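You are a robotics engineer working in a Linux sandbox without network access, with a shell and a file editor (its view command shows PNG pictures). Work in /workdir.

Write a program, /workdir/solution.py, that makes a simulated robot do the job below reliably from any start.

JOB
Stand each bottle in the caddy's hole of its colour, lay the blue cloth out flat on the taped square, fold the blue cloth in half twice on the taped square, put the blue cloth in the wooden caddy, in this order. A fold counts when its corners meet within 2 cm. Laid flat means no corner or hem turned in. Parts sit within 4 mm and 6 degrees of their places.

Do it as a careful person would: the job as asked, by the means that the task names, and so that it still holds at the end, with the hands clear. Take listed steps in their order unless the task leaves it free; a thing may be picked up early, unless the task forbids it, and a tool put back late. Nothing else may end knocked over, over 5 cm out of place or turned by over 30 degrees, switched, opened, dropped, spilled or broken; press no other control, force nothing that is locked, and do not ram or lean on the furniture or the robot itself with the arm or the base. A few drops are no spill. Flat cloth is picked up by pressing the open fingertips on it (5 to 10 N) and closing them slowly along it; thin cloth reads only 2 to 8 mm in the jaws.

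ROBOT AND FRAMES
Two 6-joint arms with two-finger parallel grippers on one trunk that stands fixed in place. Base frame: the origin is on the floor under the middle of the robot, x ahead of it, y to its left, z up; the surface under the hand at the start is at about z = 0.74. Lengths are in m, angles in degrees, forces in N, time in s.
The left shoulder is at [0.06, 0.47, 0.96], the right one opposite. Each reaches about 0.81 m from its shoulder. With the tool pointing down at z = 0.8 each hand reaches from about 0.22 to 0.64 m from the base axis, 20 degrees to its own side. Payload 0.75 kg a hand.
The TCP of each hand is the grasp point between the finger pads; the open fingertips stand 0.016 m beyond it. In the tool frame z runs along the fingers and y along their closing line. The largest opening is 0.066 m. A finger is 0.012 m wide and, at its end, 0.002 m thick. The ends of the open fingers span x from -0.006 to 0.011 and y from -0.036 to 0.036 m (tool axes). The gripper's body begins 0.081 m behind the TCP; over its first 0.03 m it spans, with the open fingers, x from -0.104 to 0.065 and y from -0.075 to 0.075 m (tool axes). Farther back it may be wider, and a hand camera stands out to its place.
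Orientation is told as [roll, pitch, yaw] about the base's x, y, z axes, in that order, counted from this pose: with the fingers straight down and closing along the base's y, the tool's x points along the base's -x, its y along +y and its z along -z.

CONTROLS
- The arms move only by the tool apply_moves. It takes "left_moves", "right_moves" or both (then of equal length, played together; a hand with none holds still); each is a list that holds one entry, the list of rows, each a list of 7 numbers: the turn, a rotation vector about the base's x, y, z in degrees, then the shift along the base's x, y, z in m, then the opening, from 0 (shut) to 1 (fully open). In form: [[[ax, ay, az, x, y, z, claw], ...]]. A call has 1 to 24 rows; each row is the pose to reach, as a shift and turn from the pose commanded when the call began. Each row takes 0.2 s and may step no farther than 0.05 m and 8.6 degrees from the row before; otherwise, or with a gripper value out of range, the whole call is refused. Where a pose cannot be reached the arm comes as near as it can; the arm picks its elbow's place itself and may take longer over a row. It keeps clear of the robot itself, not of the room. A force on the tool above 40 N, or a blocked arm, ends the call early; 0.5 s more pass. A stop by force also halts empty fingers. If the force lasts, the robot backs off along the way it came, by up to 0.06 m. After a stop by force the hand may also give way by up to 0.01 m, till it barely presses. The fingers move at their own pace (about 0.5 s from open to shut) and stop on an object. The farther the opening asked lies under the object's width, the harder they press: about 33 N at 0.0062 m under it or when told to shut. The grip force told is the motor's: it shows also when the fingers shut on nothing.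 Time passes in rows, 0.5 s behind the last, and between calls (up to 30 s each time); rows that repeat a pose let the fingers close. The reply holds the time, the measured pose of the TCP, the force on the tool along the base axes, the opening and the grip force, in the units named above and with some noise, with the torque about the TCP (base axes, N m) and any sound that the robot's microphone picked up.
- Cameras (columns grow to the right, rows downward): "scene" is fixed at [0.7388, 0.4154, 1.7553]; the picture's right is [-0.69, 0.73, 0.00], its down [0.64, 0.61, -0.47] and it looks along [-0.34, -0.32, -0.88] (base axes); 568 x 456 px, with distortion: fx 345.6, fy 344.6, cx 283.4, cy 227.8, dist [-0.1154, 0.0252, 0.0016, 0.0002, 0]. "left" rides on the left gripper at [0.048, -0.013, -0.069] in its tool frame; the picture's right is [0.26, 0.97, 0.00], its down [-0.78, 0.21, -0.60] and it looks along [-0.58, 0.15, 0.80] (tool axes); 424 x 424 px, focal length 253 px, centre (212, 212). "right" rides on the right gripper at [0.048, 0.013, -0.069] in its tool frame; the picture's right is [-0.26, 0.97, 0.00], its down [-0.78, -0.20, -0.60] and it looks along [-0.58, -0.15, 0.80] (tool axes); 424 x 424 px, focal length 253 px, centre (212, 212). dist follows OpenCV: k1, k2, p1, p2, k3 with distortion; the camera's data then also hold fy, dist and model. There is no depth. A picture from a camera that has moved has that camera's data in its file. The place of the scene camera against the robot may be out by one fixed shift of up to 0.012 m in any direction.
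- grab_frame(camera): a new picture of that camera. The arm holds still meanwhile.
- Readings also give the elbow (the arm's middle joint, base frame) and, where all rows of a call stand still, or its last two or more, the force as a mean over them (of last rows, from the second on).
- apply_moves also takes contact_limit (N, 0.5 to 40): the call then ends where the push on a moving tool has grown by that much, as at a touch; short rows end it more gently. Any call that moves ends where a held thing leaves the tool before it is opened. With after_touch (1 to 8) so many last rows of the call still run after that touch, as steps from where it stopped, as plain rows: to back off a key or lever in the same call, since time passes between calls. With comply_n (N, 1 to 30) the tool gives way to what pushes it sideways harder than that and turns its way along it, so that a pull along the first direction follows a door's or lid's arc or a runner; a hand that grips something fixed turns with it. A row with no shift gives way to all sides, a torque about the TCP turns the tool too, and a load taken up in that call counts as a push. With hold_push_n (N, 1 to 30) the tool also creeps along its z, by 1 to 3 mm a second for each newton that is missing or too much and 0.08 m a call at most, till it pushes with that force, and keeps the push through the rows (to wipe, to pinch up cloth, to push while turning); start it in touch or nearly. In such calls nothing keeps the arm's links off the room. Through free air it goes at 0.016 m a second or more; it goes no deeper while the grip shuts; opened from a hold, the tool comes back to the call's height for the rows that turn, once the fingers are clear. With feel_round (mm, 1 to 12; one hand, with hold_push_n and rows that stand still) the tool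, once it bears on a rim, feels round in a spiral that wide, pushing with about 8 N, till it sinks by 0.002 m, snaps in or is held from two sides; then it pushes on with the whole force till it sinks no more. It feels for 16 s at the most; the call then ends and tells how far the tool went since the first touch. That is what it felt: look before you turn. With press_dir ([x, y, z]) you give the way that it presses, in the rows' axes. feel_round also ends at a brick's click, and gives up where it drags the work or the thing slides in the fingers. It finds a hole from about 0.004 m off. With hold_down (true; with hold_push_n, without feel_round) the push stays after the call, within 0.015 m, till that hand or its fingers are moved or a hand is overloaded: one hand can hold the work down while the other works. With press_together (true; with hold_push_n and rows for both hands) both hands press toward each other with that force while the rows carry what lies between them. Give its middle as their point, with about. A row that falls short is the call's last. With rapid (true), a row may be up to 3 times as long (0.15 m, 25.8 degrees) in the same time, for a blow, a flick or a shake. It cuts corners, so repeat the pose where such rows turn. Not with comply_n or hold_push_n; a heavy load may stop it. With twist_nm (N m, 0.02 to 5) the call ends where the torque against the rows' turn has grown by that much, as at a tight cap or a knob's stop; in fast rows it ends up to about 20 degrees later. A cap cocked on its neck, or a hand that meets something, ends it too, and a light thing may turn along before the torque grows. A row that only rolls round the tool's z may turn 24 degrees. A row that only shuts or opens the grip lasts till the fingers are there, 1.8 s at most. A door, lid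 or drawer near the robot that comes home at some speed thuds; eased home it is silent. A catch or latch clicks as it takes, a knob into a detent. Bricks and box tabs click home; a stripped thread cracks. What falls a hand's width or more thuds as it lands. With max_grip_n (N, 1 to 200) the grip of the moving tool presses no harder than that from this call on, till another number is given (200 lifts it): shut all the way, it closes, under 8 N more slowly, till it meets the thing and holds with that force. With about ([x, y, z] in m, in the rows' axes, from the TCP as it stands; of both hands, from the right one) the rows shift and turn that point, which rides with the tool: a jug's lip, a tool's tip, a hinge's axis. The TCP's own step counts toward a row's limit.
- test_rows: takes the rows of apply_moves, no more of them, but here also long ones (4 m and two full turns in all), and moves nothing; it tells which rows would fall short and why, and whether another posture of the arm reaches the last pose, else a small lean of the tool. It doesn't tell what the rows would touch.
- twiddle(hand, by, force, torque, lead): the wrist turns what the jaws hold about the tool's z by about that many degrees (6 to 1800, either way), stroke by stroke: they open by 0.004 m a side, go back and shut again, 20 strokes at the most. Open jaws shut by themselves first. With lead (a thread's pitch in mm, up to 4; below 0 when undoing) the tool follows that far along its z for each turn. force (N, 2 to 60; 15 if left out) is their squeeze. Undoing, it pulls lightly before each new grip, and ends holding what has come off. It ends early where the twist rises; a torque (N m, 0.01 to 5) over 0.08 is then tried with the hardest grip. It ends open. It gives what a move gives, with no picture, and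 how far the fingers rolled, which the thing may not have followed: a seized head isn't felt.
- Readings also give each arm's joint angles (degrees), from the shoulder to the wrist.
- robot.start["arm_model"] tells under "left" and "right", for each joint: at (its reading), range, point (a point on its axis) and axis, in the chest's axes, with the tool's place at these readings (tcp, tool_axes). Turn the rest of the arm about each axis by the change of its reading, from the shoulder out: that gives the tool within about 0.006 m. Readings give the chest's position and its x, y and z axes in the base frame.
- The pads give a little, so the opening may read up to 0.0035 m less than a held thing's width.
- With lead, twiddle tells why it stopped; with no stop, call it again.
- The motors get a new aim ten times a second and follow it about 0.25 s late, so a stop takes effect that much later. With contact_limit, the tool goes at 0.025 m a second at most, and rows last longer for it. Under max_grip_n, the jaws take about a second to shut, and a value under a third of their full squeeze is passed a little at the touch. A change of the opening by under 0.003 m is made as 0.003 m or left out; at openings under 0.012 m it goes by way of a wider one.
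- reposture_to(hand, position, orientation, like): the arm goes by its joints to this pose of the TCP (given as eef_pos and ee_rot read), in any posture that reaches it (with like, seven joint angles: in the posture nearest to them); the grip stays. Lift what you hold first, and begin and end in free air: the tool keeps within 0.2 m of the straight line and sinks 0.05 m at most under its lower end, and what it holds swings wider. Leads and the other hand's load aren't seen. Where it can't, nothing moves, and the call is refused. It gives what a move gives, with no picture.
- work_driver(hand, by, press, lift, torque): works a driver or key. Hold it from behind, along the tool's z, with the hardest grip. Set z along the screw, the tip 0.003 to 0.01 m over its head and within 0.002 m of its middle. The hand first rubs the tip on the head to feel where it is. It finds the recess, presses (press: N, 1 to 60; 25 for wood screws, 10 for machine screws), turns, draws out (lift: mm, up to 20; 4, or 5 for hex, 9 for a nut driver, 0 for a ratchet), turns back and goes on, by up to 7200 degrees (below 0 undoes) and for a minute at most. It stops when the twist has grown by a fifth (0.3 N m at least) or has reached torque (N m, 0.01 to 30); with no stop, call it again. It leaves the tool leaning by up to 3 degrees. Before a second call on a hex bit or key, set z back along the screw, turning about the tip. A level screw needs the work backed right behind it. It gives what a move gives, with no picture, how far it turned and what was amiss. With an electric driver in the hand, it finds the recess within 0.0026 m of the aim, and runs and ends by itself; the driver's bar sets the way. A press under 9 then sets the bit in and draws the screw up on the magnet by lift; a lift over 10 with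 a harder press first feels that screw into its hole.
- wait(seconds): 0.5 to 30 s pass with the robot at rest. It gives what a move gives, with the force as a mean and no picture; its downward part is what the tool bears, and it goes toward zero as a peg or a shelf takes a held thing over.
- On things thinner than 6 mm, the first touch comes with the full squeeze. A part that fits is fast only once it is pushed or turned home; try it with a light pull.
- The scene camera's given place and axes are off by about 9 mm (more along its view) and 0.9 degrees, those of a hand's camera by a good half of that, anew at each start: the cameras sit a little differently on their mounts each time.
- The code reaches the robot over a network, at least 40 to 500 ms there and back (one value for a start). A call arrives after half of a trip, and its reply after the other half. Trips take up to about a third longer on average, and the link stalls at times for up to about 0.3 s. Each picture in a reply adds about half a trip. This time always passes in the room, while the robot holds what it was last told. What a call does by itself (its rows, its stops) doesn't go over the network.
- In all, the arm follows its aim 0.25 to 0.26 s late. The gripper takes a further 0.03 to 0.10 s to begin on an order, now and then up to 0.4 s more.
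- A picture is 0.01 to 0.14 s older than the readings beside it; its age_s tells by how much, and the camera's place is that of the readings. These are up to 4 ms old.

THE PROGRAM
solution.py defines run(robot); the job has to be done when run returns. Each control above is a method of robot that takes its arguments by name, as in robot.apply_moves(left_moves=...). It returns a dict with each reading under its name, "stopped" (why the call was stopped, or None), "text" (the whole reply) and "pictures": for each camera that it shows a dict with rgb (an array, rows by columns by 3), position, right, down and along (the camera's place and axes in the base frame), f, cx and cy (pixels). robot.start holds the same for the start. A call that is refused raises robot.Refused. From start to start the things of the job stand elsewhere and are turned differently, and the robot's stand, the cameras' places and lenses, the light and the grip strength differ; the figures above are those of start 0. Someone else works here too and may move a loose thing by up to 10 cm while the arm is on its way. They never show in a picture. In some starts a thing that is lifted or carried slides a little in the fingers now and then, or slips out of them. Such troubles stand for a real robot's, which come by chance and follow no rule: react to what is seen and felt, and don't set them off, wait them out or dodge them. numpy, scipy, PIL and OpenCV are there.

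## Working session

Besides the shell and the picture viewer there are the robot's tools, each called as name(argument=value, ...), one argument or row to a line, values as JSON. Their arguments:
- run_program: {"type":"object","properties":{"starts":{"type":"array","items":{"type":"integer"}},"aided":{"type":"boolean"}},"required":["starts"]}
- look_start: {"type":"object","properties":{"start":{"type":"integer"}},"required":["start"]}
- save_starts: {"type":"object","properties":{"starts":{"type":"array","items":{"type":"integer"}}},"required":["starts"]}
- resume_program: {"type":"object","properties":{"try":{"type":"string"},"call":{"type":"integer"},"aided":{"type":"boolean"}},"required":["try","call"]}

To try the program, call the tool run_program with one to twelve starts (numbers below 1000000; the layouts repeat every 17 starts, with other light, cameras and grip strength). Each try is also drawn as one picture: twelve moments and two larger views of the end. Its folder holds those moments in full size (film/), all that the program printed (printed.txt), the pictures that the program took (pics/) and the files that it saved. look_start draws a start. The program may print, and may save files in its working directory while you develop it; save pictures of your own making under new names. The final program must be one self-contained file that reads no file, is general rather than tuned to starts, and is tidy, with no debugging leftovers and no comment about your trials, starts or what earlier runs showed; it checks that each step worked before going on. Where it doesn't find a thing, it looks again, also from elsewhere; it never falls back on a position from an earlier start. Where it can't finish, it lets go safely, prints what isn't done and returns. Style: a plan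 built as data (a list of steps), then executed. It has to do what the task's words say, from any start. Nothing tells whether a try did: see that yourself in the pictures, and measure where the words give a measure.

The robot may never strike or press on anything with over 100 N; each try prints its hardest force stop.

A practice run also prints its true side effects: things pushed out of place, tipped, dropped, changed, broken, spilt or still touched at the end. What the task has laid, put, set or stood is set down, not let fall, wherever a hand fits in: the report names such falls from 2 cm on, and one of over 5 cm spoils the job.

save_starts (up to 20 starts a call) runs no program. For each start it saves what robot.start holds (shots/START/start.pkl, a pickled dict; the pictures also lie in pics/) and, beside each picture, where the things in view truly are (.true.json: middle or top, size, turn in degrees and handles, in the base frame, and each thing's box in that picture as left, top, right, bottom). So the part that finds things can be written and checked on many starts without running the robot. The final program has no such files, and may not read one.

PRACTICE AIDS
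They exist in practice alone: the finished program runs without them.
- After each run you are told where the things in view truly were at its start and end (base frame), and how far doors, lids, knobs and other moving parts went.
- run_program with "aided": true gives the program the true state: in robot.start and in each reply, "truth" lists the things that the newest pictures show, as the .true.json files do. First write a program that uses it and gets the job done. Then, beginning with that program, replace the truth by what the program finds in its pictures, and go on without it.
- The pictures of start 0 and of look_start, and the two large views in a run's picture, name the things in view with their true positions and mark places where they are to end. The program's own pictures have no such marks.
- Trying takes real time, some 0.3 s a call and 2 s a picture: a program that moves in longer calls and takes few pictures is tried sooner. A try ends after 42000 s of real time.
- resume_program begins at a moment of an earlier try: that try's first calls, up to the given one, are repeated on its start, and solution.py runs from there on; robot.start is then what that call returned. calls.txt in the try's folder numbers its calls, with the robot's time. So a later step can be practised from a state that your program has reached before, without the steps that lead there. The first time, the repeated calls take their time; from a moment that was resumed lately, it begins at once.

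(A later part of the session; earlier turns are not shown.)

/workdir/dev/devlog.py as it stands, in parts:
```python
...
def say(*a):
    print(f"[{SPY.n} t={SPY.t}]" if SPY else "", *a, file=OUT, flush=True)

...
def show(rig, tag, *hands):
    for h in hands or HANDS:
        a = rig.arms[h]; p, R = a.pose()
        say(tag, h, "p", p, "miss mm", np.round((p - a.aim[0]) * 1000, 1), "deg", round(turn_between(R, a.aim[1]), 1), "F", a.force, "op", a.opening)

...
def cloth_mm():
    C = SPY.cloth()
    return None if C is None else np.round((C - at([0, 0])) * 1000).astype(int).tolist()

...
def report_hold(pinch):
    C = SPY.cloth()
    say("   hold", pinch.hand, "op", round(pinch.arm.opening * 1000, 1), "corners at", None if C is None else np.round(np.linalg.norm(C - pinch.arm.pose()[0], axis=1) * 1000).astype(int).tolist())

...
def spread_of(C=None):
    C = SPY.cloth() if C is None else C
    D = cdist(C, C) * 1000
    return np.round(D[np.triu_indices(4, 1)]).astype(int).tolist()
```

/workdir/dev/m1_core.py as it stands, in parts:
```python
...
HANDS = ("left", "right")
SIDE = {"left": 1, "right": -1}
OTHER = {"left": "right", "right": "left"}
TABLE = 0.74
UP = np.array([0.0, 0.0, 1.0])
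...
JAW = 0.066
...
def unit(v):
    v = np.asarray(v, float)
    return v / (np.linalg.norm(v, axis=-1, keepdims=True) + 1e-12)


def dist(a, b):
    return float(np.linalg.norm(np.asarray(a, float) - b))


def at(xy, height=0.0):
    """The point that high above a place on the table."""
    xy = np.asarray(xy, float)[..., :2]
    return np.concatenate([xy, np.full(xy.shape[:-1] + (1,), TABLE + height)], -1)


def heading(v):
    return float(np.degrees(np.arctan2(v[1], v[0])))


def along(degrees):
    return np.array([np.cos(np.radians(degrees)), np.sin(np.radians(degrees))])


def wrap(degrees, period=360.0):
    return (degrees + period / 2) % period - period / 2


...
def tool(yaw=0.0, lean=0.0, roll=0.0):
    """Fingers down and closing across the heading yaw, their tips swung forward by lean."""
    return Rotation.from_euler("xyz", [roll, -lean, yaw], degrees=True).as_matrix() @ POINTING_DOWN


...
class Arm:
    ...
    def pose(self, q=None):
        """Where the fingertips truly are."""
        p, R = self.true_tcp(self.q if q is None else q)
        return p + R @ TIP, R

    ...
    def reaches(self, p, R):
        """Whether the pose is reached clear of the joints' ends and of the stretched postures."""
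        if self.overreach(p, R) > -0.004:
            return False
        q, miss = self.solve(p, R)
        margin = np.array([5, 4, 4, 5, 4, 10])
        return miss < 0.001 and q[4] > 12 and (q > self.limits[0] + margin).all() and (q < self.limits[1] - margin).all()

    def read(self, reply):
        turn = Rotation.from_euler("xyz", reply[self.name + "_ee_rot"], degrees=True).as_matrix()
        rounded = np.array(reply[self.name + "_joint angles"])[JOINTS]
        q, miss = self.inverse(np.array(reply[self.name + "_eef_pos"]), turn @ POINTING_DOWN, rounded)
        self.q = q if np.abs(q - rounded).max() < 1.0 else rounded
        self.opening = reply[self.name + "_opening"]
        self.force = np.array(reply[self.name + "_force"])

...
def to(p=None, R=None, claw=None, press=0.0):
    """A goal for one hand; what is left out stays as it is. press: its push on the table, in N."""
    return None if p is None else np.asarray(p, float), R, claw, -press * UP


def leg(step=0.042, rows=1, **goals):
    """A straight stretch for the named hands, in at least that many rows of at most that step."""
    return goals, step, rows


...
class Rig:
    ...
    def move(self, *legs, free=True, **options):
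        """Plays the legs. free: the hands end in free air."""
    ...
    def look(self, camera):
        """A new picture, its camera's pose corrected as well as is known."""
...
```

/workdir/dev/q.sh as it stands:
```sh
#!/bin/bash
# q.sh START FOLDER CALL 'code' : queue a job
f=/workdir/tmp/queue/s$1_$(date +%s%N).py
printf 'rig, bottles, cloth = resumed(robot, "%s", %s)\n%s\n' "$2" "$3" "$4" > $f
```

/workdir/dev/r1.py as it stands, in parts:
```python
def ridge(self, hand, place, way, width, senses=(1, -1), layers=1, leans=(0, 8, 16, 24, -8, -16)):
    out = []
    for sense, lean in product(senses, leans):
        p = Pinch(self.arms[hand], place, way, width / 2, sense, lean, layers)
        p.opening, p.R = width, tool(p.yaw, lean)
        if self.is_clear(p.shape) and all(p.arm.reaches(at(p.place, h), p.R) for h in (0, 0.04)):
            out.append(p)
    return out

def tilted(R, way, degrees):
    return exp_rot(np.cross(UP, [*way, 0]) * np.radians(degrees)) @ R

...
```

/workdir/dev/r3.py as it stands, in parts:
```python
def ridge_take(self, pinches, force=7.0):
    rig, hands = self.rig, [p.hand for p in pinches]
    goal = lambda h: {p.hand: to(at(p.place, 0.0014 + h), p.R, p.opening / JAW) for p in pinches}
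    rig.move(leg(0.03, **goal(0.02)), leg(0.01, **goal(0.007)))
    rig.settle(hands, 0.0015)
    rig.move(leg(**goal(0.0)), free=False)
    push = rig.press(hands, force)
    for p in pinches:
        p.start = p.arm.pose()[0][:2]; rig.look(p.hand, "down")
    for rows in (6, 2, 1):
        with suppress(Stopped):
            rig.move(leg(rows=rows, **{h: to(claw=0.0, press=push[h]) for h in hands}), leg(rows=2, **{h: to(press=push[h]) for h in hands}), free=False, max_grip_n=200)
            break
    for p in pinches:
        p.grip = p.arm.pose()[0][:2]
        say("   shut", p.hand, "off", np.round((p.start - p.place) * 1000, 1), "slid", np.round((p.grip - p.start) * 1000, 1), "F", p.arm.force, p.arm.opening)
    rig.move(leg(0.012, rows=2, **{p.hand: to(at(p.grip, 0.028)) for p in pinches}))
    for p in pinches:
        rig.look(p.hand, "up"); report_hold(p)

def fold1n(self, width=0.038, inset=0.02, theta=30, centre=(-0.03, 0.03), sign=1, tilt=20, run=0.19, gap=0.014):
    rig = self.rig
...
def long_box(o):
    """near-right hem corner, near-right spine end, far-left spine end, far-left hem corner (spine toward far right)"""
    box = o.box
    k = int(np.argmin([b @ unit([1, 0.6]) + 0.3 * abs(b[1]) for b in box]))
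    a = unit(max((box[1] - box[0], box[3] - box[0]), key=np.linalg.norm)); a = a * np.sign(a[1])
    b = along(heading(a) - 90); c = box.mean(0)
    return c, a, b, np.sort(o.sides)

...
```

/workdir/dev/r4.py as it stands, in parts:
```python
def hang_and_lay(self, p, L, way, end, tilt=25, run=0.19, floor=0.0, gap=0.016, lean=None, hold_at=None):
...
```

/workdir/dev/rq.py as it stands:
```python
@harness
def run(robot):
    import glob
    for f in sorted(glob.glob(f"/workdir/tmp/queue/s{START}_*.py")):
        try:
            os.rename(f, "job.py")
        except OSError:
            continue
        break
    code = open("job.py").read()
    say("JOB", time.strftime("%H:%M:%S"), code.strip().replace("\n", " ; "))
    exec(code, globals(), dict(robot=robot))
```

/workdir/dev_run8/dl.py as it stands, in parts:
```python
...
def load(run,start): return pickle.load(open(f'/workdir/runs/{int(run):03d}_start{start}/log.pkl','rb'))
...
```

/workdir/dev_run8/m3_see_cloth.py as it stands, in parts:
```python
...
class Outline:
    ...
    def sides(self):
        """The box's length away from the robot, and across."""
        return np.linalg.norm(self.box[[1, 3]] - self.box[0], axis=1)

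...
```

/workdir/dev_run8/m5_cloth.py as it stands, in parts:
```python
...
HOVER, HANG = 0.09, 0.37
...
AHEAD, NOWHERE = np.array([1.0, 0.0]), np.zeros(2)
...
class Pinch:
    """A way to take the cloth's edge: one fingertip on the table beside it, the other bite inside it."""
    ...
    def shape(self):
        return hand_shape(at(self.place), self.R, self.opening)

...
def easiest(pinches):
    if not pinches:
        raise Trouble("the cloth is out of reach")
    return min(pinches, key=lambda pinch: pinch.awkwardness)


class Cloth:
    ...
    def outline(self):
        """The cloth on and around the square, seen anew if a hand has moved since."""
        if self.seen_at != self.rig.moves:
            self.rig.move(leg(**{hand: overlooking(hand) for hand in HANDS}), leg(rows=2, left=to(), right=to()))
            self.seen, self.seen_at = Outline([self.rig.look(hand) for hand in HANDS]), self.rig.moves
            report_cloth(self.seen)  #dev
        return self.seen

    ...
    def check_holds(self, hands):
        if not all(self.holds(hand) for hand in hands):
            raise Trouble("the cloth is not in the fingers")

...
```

```bash
cd /workdir/dev; cat devlog.py; cat build.py o.sh; cat t40.py dl.py
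```

```text
# ---------------------------------------------------------------- development harness (not in the final program)
import os, pickle, re, time, traceback
np.set_printoptions(suppress=True, linewidth=200, precision=4)
START = int((re.findall(r"start(\d+)", os.getcwd()) or [0])[-1])
OUT = open("out.txt", "w") if "runs" in os.getcwd() else None
SPY = None

def say(*a):
    print(f"[{SPY.n} t={SPY.t}]" if SPY else "", *a, file=OUT, flush=True)

class Spy:
    def __init__(self, robot):
        global SPY
        SPY = self
        self.robot, self.start, self.Refused = robot, robot.start, robot.Refused
        self.n, self.t, self.truth, self.log, self.calls, self.tag = 0, 0, robot.start.get("truth"), [], [], ""
        self.last, self.origin, self.known, self.rig = robot.start, np.array([0.432, 0, 0]), {}, None
        self.note(robot.start)
    def note(self, r):
        if "left_eef_pos" in r: self.last, self.t = r, r["t"]
        for x in r.get("truth") or []:
            self.known[x["name"] + (" top" if "top" in x else "")] = x
            if x["name"] == "taped square": self.origin = np.array([*x["top"][:2], 0])
    def __getattr__(self, name):
        def call(**k):
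            r = getattr(self.robot, name)(**k)
            self.n += 1
            self.note(r)
            self.calls.append((name, k, {a: b for a, b in r.items() if a != "pictures"}))
            if r.get("stopped"): say("STOPPED", r["stopped"])
            extra = [l for l in r.get("text", "").split("\n") if name != "grab_frame" and l and not l.startswith(("t:", "left_", "right_", "chest", "left joints", "right joints"))]
            if extra: say("   ", extra)
            return r
        return call
    def cloth(self):
        c = self.known.get("blue cloth")
        return None if c is None else np.array(c["own_corners"]) - self.origin
    def save(self):
        pickle.dump(self.log, open("log.pkl", "wb"))
        pickle.dump(dict(start=self.start, calls=self.calls), open("calls.pkl", "wb"))

_look = Rig.look
def logged_look(self, camera, tag=""):
    view = _look(self, camera)
    if SPY:
        SPY.rig = self
        state = {k: v for k, v in view.__dict__.items() if k in ("p", "R", "focal", "centre", "lens", "tool")}
        SPY.log.append(dict(n=SPY.n, t=SPY.t, cam=camera, tag=tag or SPY.tag, jpg=cv2.imencode(".png", view.rgb)[1], view=state, clear=np.packbits(view.clear > 0.5),
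                            truth=dict(SPY.known), origin=SPY.origin, hands={h: (*a.pose(), a.opening) for h, a in self.arms.items()},
                            cal=(self.calibration.errors, self.calibration.evidence, self.calibration.information.astype(np.float64), self.calibration.rough_stand)))
    return view
Rig.look = logged_look

def show(rig, tag, *hands):
    for h in hands or HANDS:
        a = rig.arms[h]; p, R = a.pose()
        say(tag, h, "p", p, "miss mm", np.round((p - a.aim[0]) * 1000, 1), "deg", round(turn_between(R, a.aim[1]), 1), "F", a.force, "op", a.opening)

def truth_of(colour, place):
    x = SPY.known.get(colour + " squeeze bottle")
    return None if x is None or place is None else (np.round((place - (np.array(x["centre"]) - SPY.origin)[:2]) * 1000, 1).tolist(), round(x["centre"][2] - 0.794, 4), x["tilt"])

def report_bottles(b):
    c = SPY.known.get("wooden caddy")
    say("BOTTLES caddy", np.round(b.caddy.middle, 4), round(b.caddy.yaw, 1), "".join(k[0] for k in b.caddy.colours), "true", c and np.array(c["centre"]) - SPY.origin - [0.0825, 0, 0], "stood", {k: truth_of(k, b.caddy.hole(k)) for k in b.stood}, "loose", {k: truth_of(k, p) for k, p in b.loose.items()})

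def cloth_mm():
    C = SPY.cloth()
    return None if C is None else np.round((C - at([0, 0])) * 1000).astype(int).tolist()

def report_cloth(o):
    SPY.log[-1]["tag"], SPY.log[-2]["tag"] = "surveyr", "surveyl"
    say("SURVEY open", SPY.known.get("blue cloth", {}).get("lies_open"), cloth_mm(), "area", round(o.area / 0.265 ** 2, 2), o.found and [np.round(np.array(x) * k).astype(int).tolist() for x, k in zip((o.sides, o.skew, o.gaps), (1000, 1, 1000))])

def report_hold(pinch):
    C = SPY.cloth()
    say("   hold", pinch.hand, "op", round(pinch.arm.opening * 1000, 1), "corners at", None if C is None else np.round(np.linalg.norm(C - pinch.arm.pose()[0], axis=1) * 1000).astype(int).tolist())

def harness(body):
    def run(robot):
        spy = Spy(robot)
        t = time.time()
        try:
            body(spy)
        except Exception:
            say(traceback.format_exc()); print("EXCEPTION")
        finally:
            say("real seconds", round(time.time() - t)); spy.save()
    return run

def resumed(robot, folder, call):
    """A rig and its parts as they were at that call of an earlier try."""
    old = pickle.load(open(f"/workdir/runs/{folder}/calls.pkl", "rb"))
    log = [e for e in pickle.load(open(f"/workdir/runs/{folder}/log.pkl", "rb")) if e["n"] <= call]
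    robot.start = old["start"]
    robot.known, robot.origin = dict(log[-1]["truth"]), log[-1]["origin"]
    rig = Rig(robot)
    cache = f"/workdir/tmp/cal_{folder}.pkl"
    cal = log[-1].get("cal") or (pickle.load(open(cache, "rb")) if os.path.exists(cache) else None)
    c = rig.calibration
    rig.square_found = True
    if cal:
        c.errors, c.evidence, c.information, c.rough_stand = cal
    else:
        c.rough_stand = np.r_[-robot.origin[:2], 0]
        for hand, arm in rig.arms.items():
            rig.calibrate_mount(arm, View(old["start"]["pictures"][hand]))
    reply = robot.wait(seconds=0.5)
    for arm in rig.arms.values():
        arm.read(reply); arm.resume(); arm.claw = min(1.0, arm.opening / JAW)
        if cal: arm.mount_known, arm.calibrations = True, 3
    if not cal:
        rig.get_bearings()
        pickle.dump((c.errors, c.evidence, c.information, c.rough_stand), open(cache, "wb"))
    bottles = Bottles(rig)
    bottles.caddy = Caddy((np.array(robot.known["wooden caddy"]["centre"]) - robot.origin)[:2] - [0.0825, 0], 0.0, ["black", "teal", "violet", "white"])
    bottles.stood = set(COLOURS)
    return rig, bottles, Cloth(rig, bottles)

def spread_of(C=None):
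    C = SPY.cloth() if C is None else C
    D = cdist(C, C) * 1000
    return np.round(D[np.triu_indices(4, 1)]).astype(int).tolist()
import sys,glob,os,shutil
os.chdir('/workdir/dev')
parts=sorted(glob.glob('m[0-9]_*.py'))
if sys.argv[1:] and sys.argv[1]!='final': parts+=['devlog.py']+sys.argv[1:]
src='\n\n'.join(open(p).read().rstrip('\n')+'\n' for p in parts)
if sys.argv[1:]==['final']: src=''.join(l for l in src.splitlines(True) if not l.rstrip().endswith('#dev'))
compile(src,'solution.py','exec')
open('../solution.py','w').write(src); print(parts,len(src.split('\n')),'lines')
#!/bin/bash
# o.sh folder [grep -v pattern]
grep -v "${2:-settle\|press}" /workdir/runs/$1/out.txt | sed -e 's/ t=[0-9.]*//; s/, /,/g; s/array//g; s/  */ /g; s/the commanded pose is now the measured one//; s/(the readings are from after the stop)//; s/lay the cloth flat on the square//' | grep -v "\['stop" | cut -c1-220
from dl import *
# t40.py run:start:n,n ... cols size  -> raw pictures
ims=[]
for a in sys.argv[1:-2]:
    r,s,ns=a.split(':'); L=load(r,s)
    for n in ns.split(','):
        for e in L:
            if str(e['n'])==n or e['tag']==n:
                im=draw(e,'raw',f'{r}/{s}'); ims.append(cv2.resize(im,None,fx=2,fy=2,interpolation=cv2.INTER_CUBIC))
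save(ims,int(sys.argv[-2]),int(sys.argv[-1]))
"""offline helpers: load logged views, make sheets"""
import pickle,sys,glob,os
os.chdir('/workdir/dev')
for _p in sorted(glob.glob('m[0-9]_*.py')): exec(compile(open(_p).read(),_p,'exec'))
from sheet import sheet
def say(*a):
    if VERBOSE: print(*a)
VERBOSE=bool(os.environ.get('V'))
np.set_printoptions(suppress=True,linewidth=200,precision=4)
def load(run,start): return pickle.load(open(f'/workdir/runs/{int(run):03d}_start{start}/log.pkl','rb'))
def starts(run): return sorted(int(d.split('start')[-1]) for d in glob.glob(f'/workdir/runs/{int(run):03d}_start*'))
def view_of(e):
    v=View.__new__(View); v.__dict__.update(e['view']); v.rgb=cv2.imdecode(e['jpg'],1)
    v.log=np.log(cv2.GaussianBlur(v.rgb.astype(np.float32),(0,0),0.7)+4)
    v.clear=np.unpackbits(e['clear'])[:v.rgb.shape[0]*v.rgb.shape[1]].reshape(v.rgb.shape[:2]).astype(np.float32); return v
def corners(e):
    c=e['truth'].get('blue cloth'); return None if c is None else np.array(c['own_corners'])-e['origin']
def plan_image(v,half=0.26,cell=0.0013,centre=(0,0),h=0.003):
    g=np.arange(half,-half,-cell); P=at(np.stack(np.meshgrid(g+centre[0],g+centre[1],indexing='ij'),-1),h)
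    return v.sample(v.rgb,P), (lambda p:(int((half+centre[1]-p[1])/cell),int((half+centre[0]-p[0])/cell)))
def draw(e,mode='raw',label='',marks=True):
    v=view_of(e); c=corners(e)
    if mode=='plan':
        im,px=plan_image(v); pts=[] if c is None else [px(v.hit(v.project(p),0.003)) for p in c]
    else:
        im=v.rgb; pts=[] if c is None else [tuple(int(x) for x in np.clip(v.project(p),-999,999)) for p in c]
    im=np.ascontiguousarray(im[...,::-1])
    if marks:
        for i,p in enumerate(pts): cv2.circle(im,p,3,[(0,0,255),(0,255,0),(0,255,255),(255,0,255)][i],1)
    if mode=='raw' and e['cam']!='scene': im=np.ascontiguousarray(im[::-1,::-1]) if False else im
    if mode=='zoom' and c is not None:
        m=np.mean(pts,0).astype(int); r=90 if e['cam']=='scene' else 150
        im=cv2.resize(cv2.getRectSubPix(im,(2*r,2*r),(float(m[0]),float(m[1]))),(400,400),interpolation=cv2.INTER_CUBIC)
    cv2.putText(im,f"{label} {e['n']} {e['tag']}",(4,22),0,0.7,(0,0,255),2); return im
def draw_outline(es,label='',half=0.26,cell=0.0013,centre=(0,0),o=None):
    vs=[view_of(e) for e in es]; o=o or Outline(vs); im,px=plan_image(vs[0],half,cell,centre); im=np.ascontiguousarray(im[...,::-1])
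    if len(vs)>1:
        im2=plan_image(vs[1],half,cell,centre)[0][...,::-1]; g=np.arange(half,-half,-cell); P=at(np.stack(np.meshgrid(g+centre[0],g+centre[1],indexing='ij'),-1))
        bad=vs[0].sample(vs[0].clear,P)<0.99; im[bad]=im2[bad]
    if o.found:
        for p,t in zip(o.points[::2],o.true_edge[::2]): cv2.circle(im,px(p),0,(255,255,255) if t else (0,0,255))
        for v in o.vertices:
            cv2.line(im,px(v.place),px(v.place+0.015*v.outward),(0,255,255),1); cv2.putText(im,f"{v.angle:.0f}/{v.unlike_corner:.1f}",px(v.place+0.03*v.outward+[0,0.03]),0,0.42,(0,255,255),1)
    c=corners(es[0])
    if c is not None:
        for i,p in enumerate(c): cv2.circle(im,px(p),3,[(0,0,255),(0,255,0),(0,160,255),(255,0,255)][i],1)
    cv2.putText(im,f"{label} {es[0]['n']} {es[0]['tag']}",(4,18),0,0.6,(0,0,255),2); return im
def save(ims,cols,size,name='sheet'): cv2.imwrite(f'/workdir/tmp/{name}.png',sheet(ims,cols,size))
if __name__=='__main__':
    # dl.py RUN starts|all tag[:mode],tag[:mode] cols size
    run=sys.argv[1]; ss=starts(run) if sys.argv[2]=='all' else sys.argv[2].split(','); ims=[]
    for s in ss:
        L=load(run,s)
        for t in sys.argv[3].split(','):
            t,_,mode=t.partition(':'); es=[e for e in L if t=='all' or e['tag']==t or (t.endswith('*') and e['tag'].startswith(t[:-1]))]
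            ims+=[draw(e,mode or 'raw',f's{s}') for e in es] or [np.zeros((9,9,3),np.uint8)]
    save(ims,int(sys.argv[4]),int(sys.argv[5]))
```

```bash
cd /workdir; dev/o.sh 017_start12; python3 dev/t40.py 17:12:watch,off,up 4 420
```

```text
[0] JOB 05:34:17 rig,bottles,cloth = resumed(robot,"008_start12",176) ; twostep(cloth); cloth.outline(); say(spread_of())
[4] SURVEY open 0.52 [[57,-140,1],[58,135,1],[66,134,1],[56,-136,9]] area 0.49 [[129,277],-3,[8,6,11,13]]
[4] TWOSTEP -3.0683739170850686 8 [-0.0414 0.0037]
[13] STOPPED stopped in row 5 (right hand): the held thing left the tool; 
[14] shut right off [-0.1 -0.3] slid [0.8 0.2] F [2.7 7.8 9.7] 0.0034
[16] hold right op 3.4 corners at [160,151,152,155]
[17] first [[37,-136,1],[33,131,1],[40,128,1],[37,-131,9]]
[19] let go [[37,-136,1],[34,134,1],[41,130,1],[37,-132,9]]
[25] shut right off [3.6 1.9] slid [0.5 0.2] F [-2.5 -4.7 10.2] 0.0084
[27] hold right op 3.4 corners at [124,118,115,118]
[28] second [[18,-119,1],[7,119,1],[15,116,1],[19,-114,8]]
[30] half [[19,-87,1],[13,88,1],[24,86,1],[20,-83,9]]
[33] hang [[42,133,33],[39,158,34],[49,168,53],[36,108,40]] [25,41,27,24,50,63]
[35] set [[25,55,1],[4,63,1],[16,54,2],[31,41,1]] [22,9,15,15,35,20]
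[37] off [[23,60,2],[2,67,1],[13,58,2],[29,45,1]] [22,10,16,14,35,21]
[40] SURVEY open 0.27 [[23,60,2],[2,67,1],[13,58,2],[29,45,1]] area 0.24 [[130,143],18,[9,5,14,19]]
[40] [22,10,16,14,35,21]
[40] real seconds 479
```

View /workdir/tmp/sheet.png

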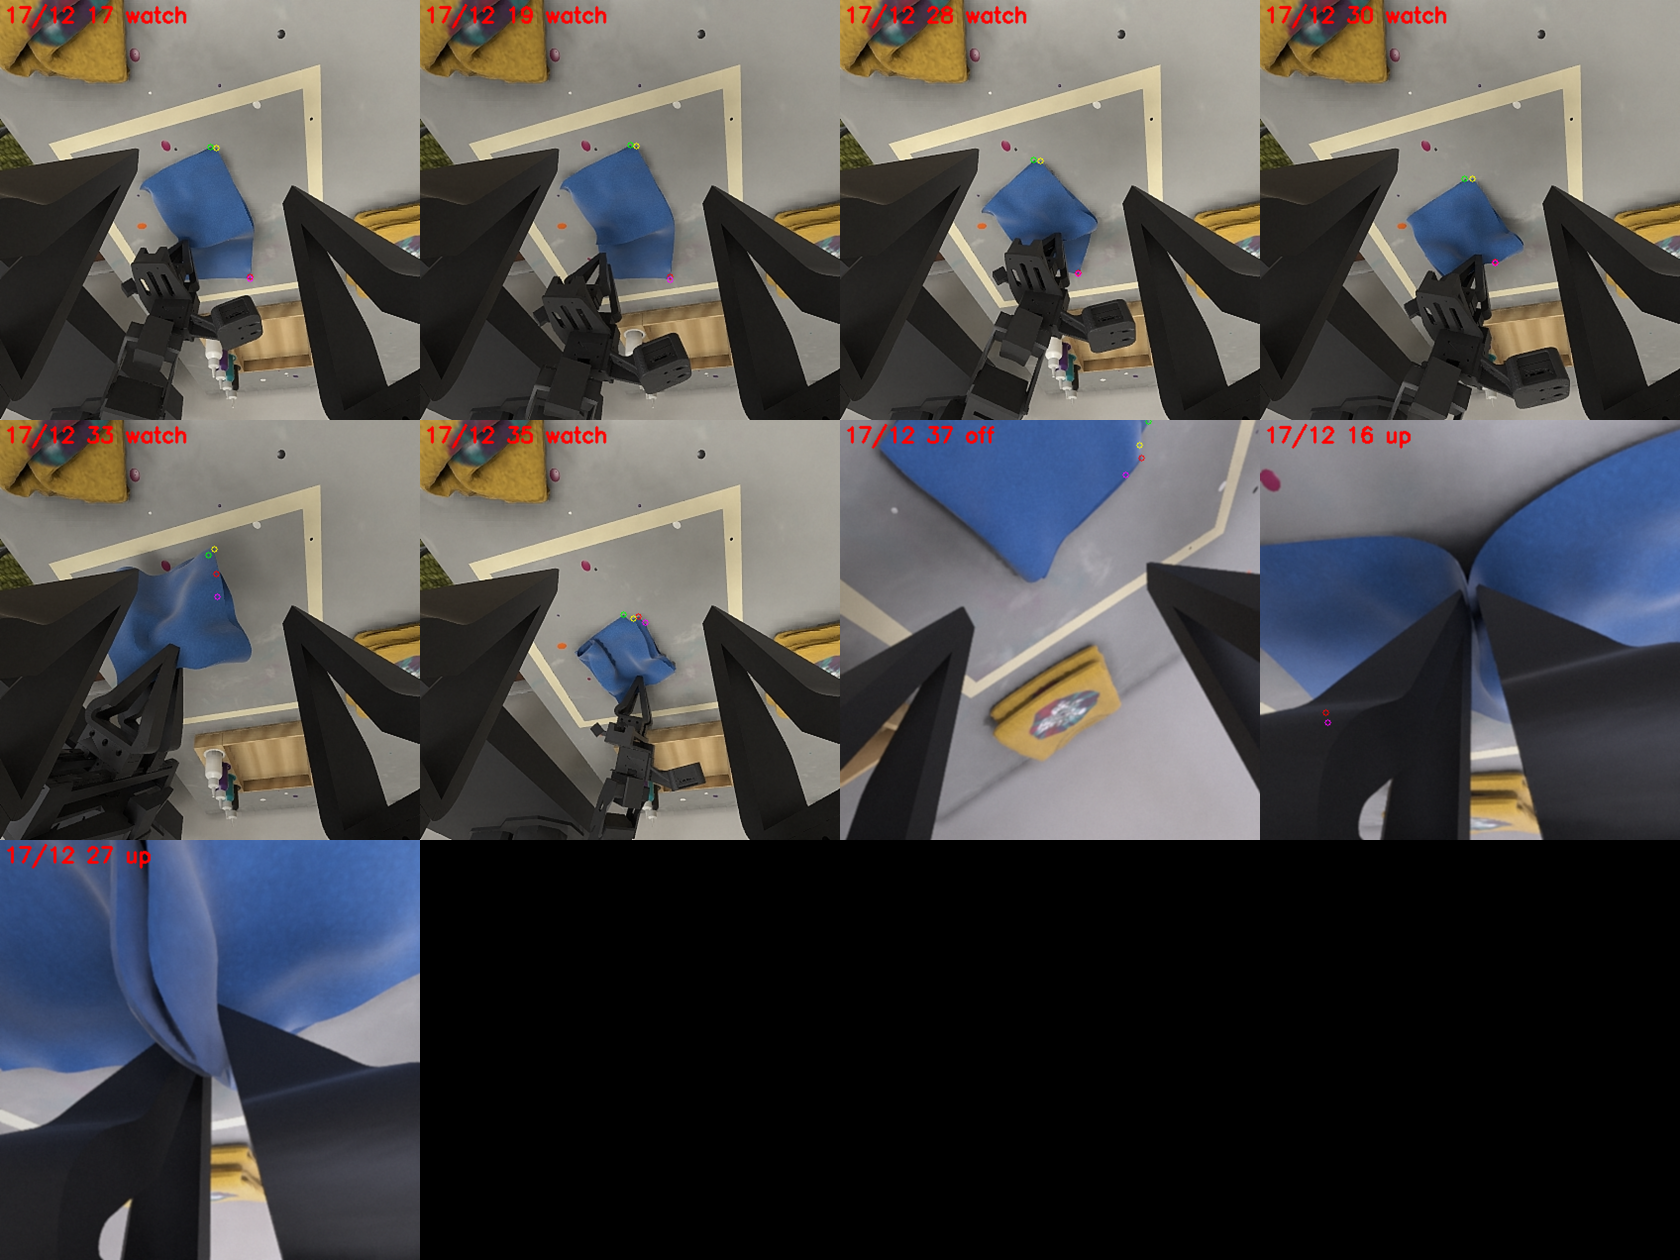

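```bash
cd /workdir/dev; cat > r5.py <<'EOF'
def threestep(self, w1=0.056, d1=0.02, w2=0.056, d2=0.108, w3=0.034, d3=0.064, open1=0.016, spine=-1, hand="right", **more):
    rig = self.rig
    o = self.outline(); c, a, b, (w, l) = long_box(o)
    b = b * spine
    line = lambda d: c + b * (w / 2 - d)
    p = easiest(ridge(self, hand, line(d1), a, w1, layers=2))
    say("THREESTEP", p.yaw, p.lean, p.place)
    rig.move(leg(**{hand: to(at(p.place, HOVER), p.R, 1.0), OTHER[hand]: to(at([0.06, 0.2], 0.22), tool(-120), 1.0)}), leg(**{hand: to()}))
    rig.look(hand, "hover")
    for d, width in ((d2, w2), (d3, w3)):
        ridge_take(self, [p], lift=0.0)
        rig.move(leg(rows=1, **{hand: to(at(p.grip, 0.005))}), leg(rows=2, **{hand: to(claw=open1 / JAW)}), leg(**{hand: to()}), leg(0.02, **{hand: to(at(p.grip, 0.06))}))
        rig.look(OTHER[hand], "watch"); say("   let go", cloth_mm())
        p = easiest(ridge(self, hand, line(d), a, width, [p.sense], layers=2))
        rig.move(leg(**{hand: to(at(p.place, 0.06), p.R, width / JAW)}))
    ridge_take(self, [p])
    rig.look(OTHER[hand], "watch"); say("   third", cloth_mm())
    hang_and_lay(self, p, l / 2 - 0.026, -a, c - 0.06 * a, **more)
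EOF
python3 - <<'EOF'
s=open('/workdir/dev/r3.py').read()
s=s.replace("def ridge_take(self, pinches, force=7.0):","def ridge_take(self, pinches, force=7.0, lift=0.028):")
s=s.replace("""    rig.move(leg(0.012, rows=2, **{p.hand: to(at(p.grip, 0.028)) for p in pinches}))
    for p in pinches:
        rig.look(p.hand, "up"); report_hold(p)

def fold1n""","""    if lift:
        rig.move(leg(0.012, rows=2, **{p.hand: to(at(p.grip, lift)) for p in pinches}))
    for p in pinches:
        rig.look(p.hand, "up"); report_hold(p)

def fold1n""")
s=s.replace("""        p.start = p.arm.pose()[0][:2]; rig.look(p.hand, "down")
    for rows in (6, 2, 1):""","""        p.start = p.arm.pose()[0][:2]
    for rows in (6, 2, 1):""")
open('/workdir/dev/r3.py','w').write(s)
EOF
python3 build.py r1.py r2.py r3.py r4.py r5.py rq.py; ls ../tmp/queue; ./q.sh 12 008_start12 176 'threestep(cloth); cloth.outline(); say(spread_of())'
python3 - <<'EOF'
import pickle
s=pickle.load(open('/workdir/runs/008_start12/calls.pkl','rb'))['start']
print(s['arm_model']['left']['range'], s['arm_model']['right']['range'])
EOF
```

```text
['m1_core.py', 'm2_see_bottles.py', 'm3_see_cloth.py', 'm4_bottles.py', 'm5_cloth.py', 'm6_plan.py', 'devlog.py', 'r1.py', 'r2.py', 'r3.py', 'r4.py', 'r5.py', 'rq.py'] 2310 lines
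[[-175.0, 175.0], [-104.0, 70.0], [0.0, 0.0], [2.0, 178.0], [-175.0, 175.0], [-105.0, 126.0], [-175.0, 175.0]] [[-175.0, 175.0], [-104.0, 70.0], [0.0, 0.0], [2.0, 178.0], [-175.0, 175.0], [-105.0, 126.0], [-175.0, 175.0]]
```

resume_program(
  try="009_start12",
  call=216,
  aided=true,
)

```text
start 12: the program ran to its end; ended at 310 s after 13 calls; force stops 0; side effects: none; picture: runs/018_start12/film.png
truly, at the start (base frame, m): white squeeze bottle middle [0.323, -0.564, 0.794], turned -179.0 degrees; violet squeeze bottle middle [0.273, -0.246, 0.794], turned -94.0 degrees; teal squeeze bottle middle [0.274, -0.399, 0.794], turned -169.0 degrees; black squeeze bottle middle [0.286, -0.313, 0.794], turned 179.0 degrees; blue cloth middle [0.593, 0.301, 0.752], its own corners [[0.635, 0.321, 0.741], [0.625, 0.212, 0.741], [0.561, 0.204, 0.746], [0.503, 0.41, 0.741]], 47% lying open; taped square top [0.432, 0.0, 0.74], turned -90.0 degrees; wooden caddy top [0.475, -0.35, 0.745], turned -90.0 degrees; wooden caddy middle [0.447, -0.35, 0.756], turned -90.0 degrees; yellow t-shirt middle [0.367, 0.338, 0.762], its own corners (two of the hem, then the upper outer ends) [[0.344, 0.389, 0.743], [0.373, 0.334, 0.742], [0.305, 0.306, 0.741], [0.482, 0.382, 0.741]], the middle of its top edge [0.402, 0.293, 0.742], 22% lying open; folded yellow t-shirt middle [0.755, -0.113, 0.771], turned -89.0 degrees; folded yellow t-shirt middle [0.753, -0.11, 0.75], turned -91.0 degrees
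truly, at the end (base frame, m): white squeeze bottle middle [0.363, -0.266, 0.799], turned -106.0 degrees; violet squeeze bottle middle [0.363, -0.323, 0.799], turned -64.0 degrees; teal squeeze bottle middle [0.364, -0.379, 0.799], turned -140.0 degrees; black squeeze bottle middle [0.364, -0.434, 0.799], turned -178.0 degrees; blue cloth middle [0.43, 0.0, 0.743], its own corners [[0.476, -0.139, 0.741], [0.476, 0.134, 0.741], [0.483, 0.131, 0.741], [0.475, -0.135, 0.749]], 48% lying open; taped square top [0.432, 0.0, 0.74], turned -90.0 degrees; wooden caddy top [0.475, -0.35, 0.745], turned -90.0 degrees; yellow t-shirt middle [0.367, 0.338, 0.762], its own corners (two of the hem, then the upper outer ends) [[0.344, 0.389, 0.743], [0.373, 0.334, 0.742], [0.305, 0.306, 0.741], [0.482, 0.382, 0.741]], the middle of its top edge [0.402, 0.293, 0.742], 22% lying open; wooden caddy middle [0.447, -0.35, 0.756], turned -90.0 degrees; canvas post middle [0.492, 0.506, 0.766], turned 180.0 degrees; canvas post middle [0.442, 0.506, 0.766], turned 180.0 degrees; folded yellow t-shirt middle [0.753, -0.11, 0.75], turned -91.0 degrees; hand knob middle [0.544, 0.506, 0.76], turned 180.0 degrees; folded yellow t-shirt middle [0.755, -0.113, 0.771], turned -89.0 degrees; canvas post middle [0.392, 0.506, 0.766], turned 180.0 degrees; canvas post middle [0.342, 0.506, 0.766], turned 180.0 degrees
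EXCEPTION
```

```bash
cd /workdir; dev/o.sh 018_start12
```

```text
[0] JOB 05:46:25 rig,bottles,cloth = resumed(robot,"008_start12",176) ; threestep(cloth); cloth.outline(); say(spread_of())
[4] SURVEY open 0.52 [[57,-140,1],[58,135,1],[66,134,1],[56,-136,9]] area 0.49 [[129,276],-3,[7,6,10,12]]
[4] THREESTEP -2.980788663119611 8 [-0.0415 0.0032]
[10] shut right off [1.1 0.9] slid [1.7 0. ] F [-5.4 -7.1 9.6] 0.0084
[11] hold right op 8.4 corners at [162,153,155,158]
[13] let go [[44,-139,1],[44,134,1],[51,131,1],[43,-135,9]]
[13] Traceback (most recent call last):
 File "solution.py",line 1924,in run
 body(spy)
 ~~~~^^^^^
 File "solution.py",line 2309,in run
 exec(code,globals(),dict(robot=robot))
 ~~~~^^^^^^^^^^^^^^^^^^^^^^^^^^^^^^^^^^^^
 File "<string>",line 2,in <module>
 File "solution.py",line 2291,in threestep
 p = easiest(ridge(self,hand,line(d),a,width,[p.sense],layers=2))
 File "solution.py",line 1355,in easiest
 raise Trouble("the cloth is out of reach")
<run_path>.Trouble: the cloth is out of reach

[13] real seconds 143
```

```bash
cd /workdir/dev; cat >> r5.py <<'EOF'

def lay_pair(self, pinches, L, way, end, tilt=20, run=0.19, gap=0.014, taut=0.004, floor=0.008, watch=True):
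    rig = self.rig
    pl, pr = pinches
    middle, span, was = (pl.grip + pr.grip) / 2, dist(pl.grip, pr.grip) + taut, heading(pl.grip - pr.grip)
    line = 90 + wrap(heading(way), 180)
    def station(place, height, share=0.0, line=line):
        return {p.hand: to(at(place + SIDE[p.hand] * span / 2 * along(line), height), tilted(tool(p.yaw + line - was, p.lean), way, tilt * share)) for p in pinches}
    start = end - run * way
    rig.move(leg(0.025, **station(middle, 0.6 * L, 0, was)), leg(0.025, **station(middle, L + 0.03, 0, was)),
             *[leg(0.025, **station(middle + s * (start - middle), L + 0.028, 0, was + s * (line - was))) for s in (0.25, 0.5, 0.75, 1)], leg(rows=3, **station(start, L + 0.014)))
    rig.look("scene", "hang"); say("   hang", cloth_mm(), spread_of()); show(rig, "hang")
    self.check_holds(HANDS)
    rig.move(leg(0.02, **station(end - (run - 0.09) * way, L - 0.016)), leg(0.015, **station(end - 0.05 * way, 0.68 * L, 0.3)), leg(0.018, **station(end - 0.018 * way, 0.3 * L, 0.8)), leg(0.012, **station(end, floor, 1)), free=False)
    rig.look("scene", "set"); say("   set", cloth_mm(), spread_of()); show(rig, "set")
    P = {h: self.arms[h].aim[0] + 0.002 * UP for h in HANDS}
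    out = {h: -self.arms[h].pose()[1][:, 2] for h in HANDS}
    rig.move(leg(rows=2, **{h: to(P[h], claw=gap / JAW) for h in HANDS}), leg(left=to(), right=to()), leg(0.012, **{h: to(P[h] + 0.035 * out[h]) for h in HANDS}), leg(0.03, **{h: to(P[h] + 0.06 * out[h] + 0.05 * UP, claw=1.0) for h in HANDS}), free=False)
    rig.look("left", "off"); say("   off", cloth_mm(), spread_of())

def plain_ridge(self, hand, place, yaw, lean, width, layers=1):
    p = Pinch(self.arms[hand], place, along(yaw + 90), width / 2, 1, lean, layers)
    p.opening, p.R = width, tool(yaw, lean)
    say("   ridge", hand, np.round(p.place, 3), round(yaw), lean, "reach", p.arm.reaches(at(p.place), p.R), "low", round(np.sort(p.shape[:, 2])[16] - TABLE, 3))
    return p

def fold1t(self, width=0.038, inset=0.02, theta=60, centre=(-0.015, 0.02), leans=(0, 24), **more):
    rig = self.rig
    o = self.outline(); nr, fr, fl, nl = o.box
    across = unit(nl + fl - nr - fr)
    pl = plain_ridge(self, "left", (nl + fl) / 2 - inset * across, heading(-across), leans[0], width)
    pr = plain_ridge(self, "right", (nr + fr) / 2 + inset * across, heading(across), leans[1], width)
    rig.move(leg(**{p.hand: to(at(p.place, HOVER), p.R, 1.0) for p in (pl, pr)}), leg(left=to(), right=to()))
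    [rig.look(h, "hover") for h in HANDS]
    ridge_take(self, [pl, pr])
    way = -along(-theta)
    lay_pair(self, [pl, pr], (o.sides[0] - width) / 2, way, np.array(centre) + way * (o.sides[0] / 4 - width / 2 + 0.004), **more)

def fold2t(self, w1=0.05, d1=0.018, w2=0.05, d2=0.02, leans=(32, -24), lift1=0.012, end=(-0.06, 0.0), sign=-1, **more):
    rig = self.rig
    o = self.outline(); c, a, b, (w, l) = long_box(o)
    pl = plain_ridge(self, "left", c - b * (w / 2 - d1), heading(b), leans[0], w1, 2)
    pr = plain_ridge(self, "right", c + b * (w / 2 - d2), heading(b) + 180 * (leans[1] > 0), leans[1], w2, 2)
    say("   clearance", cdist(pl.shape, pr.shape).min())
    rig.move(leg(left=to(at(pl.place - 0.04 * b, HOVER), pl.R, 1.0), right=to(at(pr.place + 0.05 * b, HOVER), pr.R, 1.0)), leg(left=to(), right=to()))
    [rig.look(h, "hover") for h in HANDS]
    ridge_take(self, [pl], lift=lift1)
    rig.look("right", "watch"); say("   first", cloth_mm())
    ridge_take(self, [pr], lift=lift1)
    rig.look("scene", "both"); say("   second", cloth_mm()); show(rig, "both")
    lay_pair(self, [pl, pr], (l - w2) / 2, sign * AHEAD, np.array(end), **more)
EOF
sed -i 's/leans=(0, 8, 16, 24, -8, -16)):/leans=(0, 8, 16, 24, 32, -8, -16)):/' r1.py; sed -i 's/ridge_take(self, \[p\], lift=0.0)/ridge_take(self, [p], lift=0.02)/' r5.py
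python3 build.py r1.py r2.py r3.py r4.py r5.py rq.py; ./q.sh 12 008_start12 176 'fold1t(cloth, run=0.16); cloth.outline(); say(spread_of()); fold2t(cloth, floor=0.011); cloth.outline(); say(spread_of())'
```

```text
['m1_core.py', 'm2_see_bottles.py', 'm3_see_cloth.py', 'm4_bottles.py', 'm5_cloth.py', 'm6_plan.py', 'devlog.py', 'r1.py', 'r2.py', 'r3.py', 'r4.py', 'r5.py', 'rq.py'] 2361 lines
```

resume_program(
  try="008_start12",
  call=176,
  aided=true,
)

```text
start 12: the program ran to its end; ended at 321 s after 52 calls; force stops 0; side effects: none; picture: runs/019_start12/film.png
truly, at the start (base frame, m): white squeeze bottle middle [0.323, -0.564, 0.794], turned -179.0 degrees; violet squeeze bottle middle [0.273, -0.246, 0.794], turned -94.0 degrees; teal squeeze bottle middle [0.274, -0.399, 0.794], turned -169.0 degrees; black squeeze bottle middle [0.286, -0.313, 0.794], turned 179.0 degrees; blue cloth middle [0.593, 0.301, 0.752], its own corners [[0.635, 0.321, 0.741], [0.625, 0.212, 0.741], [0.561, 0.204, 0.746], [0.503, 0.41, 0.741]], 47% lying open; taped square top [0.432, 0.0, 0.74], turned -90.0 degrees; wooden caddy top [0.475, -0.35, 0.745], turned -90.0 degrees; wooden caddy middle [0.447, -0.35, 0.756], turned -90.0 degrees; yellow t-shirt middle [0.367, 0.338, 0.762], its own corners (two of the hem, then the upper outer ends) [[0.344, 0.389, 0.743], [0.373, 0.334, 0.742], [0.305, 0.306, 0.741], [0.482, 0.382, 0.741]], the middle of its top edge [0.402, 0.293, 0.742], 22% lying open; folded yellow t-shirt middle [0.755, -0.113, 0.771], turned -89.0 degrees; folded yellow t-shirt middle [0.753, -0.11, 0.75], turned -91.0 degrees
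truly, at the end (base frame, m): white squeeze bottle middle [0.363, -0.266, 0.799], turned -106.0 degrees; violet squeeze bottle middle [0.363, -0.323, 0.799], turned -64.0 degrees; teal squeeze bottle middle [0.364, -0.379, 0.799], turned -140.0 degrees; black squeeze bottle middle [0.364, -0.434, 0.799], turned -178.0 degrees; blue cloth middle [0.422, 0.002, 0.748], its own corners [[0.491, -0.052, 0.741], [0.493, -0.055, 0.742], [0.49, -0.051, 0.745], [0.463, -0.063, 0.741]], 26% lying open; taped square top [0.432, 0.0, 0.74], turned -90.0 degrees; wooden caddy top [0.475, -0.35, 0.745], turned -90.0 degrees; yellow t-shirt middle [0.367, 0.338, 0.762], its own corners (two of the hem, then the upper outer ends) [[0.344, 0.389, 0.743], [0.373, 0.334, 0.742], [0.305, 0.306, 0.741], [0.482, 0.382, 0.741]], the middle of its top edge [0.402, 0.293, 0.742], 22% lying open; wooden caddy middle [0.447, -0.35, 0.756], turned -90.0 degrees; canvas post middle [0.342, 0.506, 0.766], turned 180.0 degrees
```

```bash
cd /workdir; dev/o.sh 019_start12
```

```text
[0] JOB 05:50:17 rig,bottles,cloth = resumed(robot,"008_start12",176) ; fold1t(cloth,run=0.16); cloth.outline(); say(spread_of()); fold2t(cloth,floor=0.011); cloth.outline(); say(spread_of())
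[4] SURVEY open 1.0 [[-150,-126,1],[-117,149,4],[133,114,1],[104,-147,8]] area 0.97 [[256,274],-6,[3,6,12,6]]
[4] ridge left [0.005 0.115] -96 0 reach True low 0.04
[4] ridge right [-0.02 -0.118] 84 24 reach True low 0.031
[12] shut left off [0.4 0.3] slid [0. 0.5] F [ 3.4 -2.9 11.1] 0.0022
[12] shut right off [0.3 1.5] slid [-0.1 -0.1] F [-1.3 -0.2 12.1] 0.0022
[14] hold left op 2.2 corners at [280,111,107,274]
[15] hold right op 2.2 corners at [114,276,271,107]
[17] hang [[-80,-143,14],[150,3,16],[166,-18,29],[-71,-145,14]] [272,276,9,29,266,269]
[17] hang left p [ 0.1461 -0.0203 0.8684] miss mm [ 2.6 -3.7 5.2] deg 35.5 F [-10.6 10.3 -0.1] op 0.0022
[17] hang right p [-0.0613 -0.1358 0.8685] miss mm [ 1.3 -0.3 5.4] deg 0.5 F [2.2 0.2 2.9] op 0.0022
[19] set [[-108,-102,1],[132,34,1],[130,36,3],[-102,-103,8]] [276,275,9,3,271,270]
[19] set left p [0.0628 0.1238 0.7455] miss mm [-0.6 1.8 -2.5] deg 0.9 F [ 8. -6. -3.8] op 0.0022
[19] set right p [-0.1428 0.0031 0.746 ] miss mm [-0.2 0.1 -2. ] deg 0.1 F [-2.2 -9.2 2.9] op 0.0022
[21] off [[-107,-102,1],[132,34,1],[129,36,3],[-101,-103,8]] [275,273,9,4,270,269]
[24] SURVEY open 0.52 [[-107,-102,1],[132,34,1],[129,36,3],[-101,-103,8]] area 0.48 [[127,280],-58,[8,9,9,5]]
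[24] [275,273,9,4,270,269]
[24] ridge left [-0.04 0.058] -58 32 reach False low 0.023
[24] ridge right [ 0.007 -0.018] -58 -24 reach True low 0.031
[24] clearance 0.041514160023613356
[31] shut left off [-0. -1.6] slid [2.3 1.7] F [ 0.7 2.4 13.2] 0.0025
[33] hold left op 2.5 corners at [161,158,152,158]
[34] first [[-118,-81,1],[118,57,1],[112,57,3],[-112,-81,7]]
[39] shut right off [0.8 1.6] slid [0.9 0.8] F [-1.5 -1.9 11.3] 0.0081
[41] hold right op 4.7 corners at [116,119,115,89]
[42] second [[-85,-90,1],[115,30,1],[110,32,3],[-59,-79,8]]
[42] both left p [-0.0363 0.0565 0.7539] miss mm [ 1.5 -1.2 1.9] deg 0.5 F [ 0. -0.9 -2.5] op 0.0025
[42] both right p [ 0.006 -0.0178 0.7455] miss mm [-2.3 -2.2 -6.5] deg 0.8 F [-2.4 -1.8 -3.3] op 0.0047
[44] hang [[118,-51,13],[119,-54,17],[156,-65,31],[89,-53,49]] [5,44,46,41,44,70]
[44] hang left p [0.1332 0.0404 0.8736] miss mm [ 3.2 -4.9 4.7] deg 3.5 F [-4.2 3.1 1.1] op 0.0025
[44] hang right p [ 0.1333 -0.0423 0.8752] miss mm [3.3 3. 6.3] deg 9.7 F [-5. -2.5 0.4] op 0.0047
[46] set [[57,-52,1],[60,-54,2],[58,-50,4],[30,-62,1]] [4,4,29,5,31,31]
[46] set left p [-0.0615 0.0474 0.7518] miss mm [-1.5 2.1 0.8] deg 1.0 F [ 0.5 -1.7 0.9] op 0.0025
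[46] set right p [-0.0622 -0.0453 0.7549] miss mm [-2.2 -0. 3.9] deg 0.6 F [2.4 3.6 3.1] op 0.0047
[48] off [[59,-52,1],[61,-55,2],[58,-51,5],[31,-63,1]] [4,4,30,6,31,30]
[52] SURVEY open 0.26 [[59,-52,1],[61,-55,2],[58,-51,5],[31,-63,1]] area 0.24 [[144,128],-2,[7,10,3,14]]
[52] [4,4,30,6,31,30]
[52] real seconds 620
```

```bash
cd /workdir; python3 dev/t40.py 19:12:23,33,34,40,41,42,44,46,48,51 4 420
```

```text
(no output)
```

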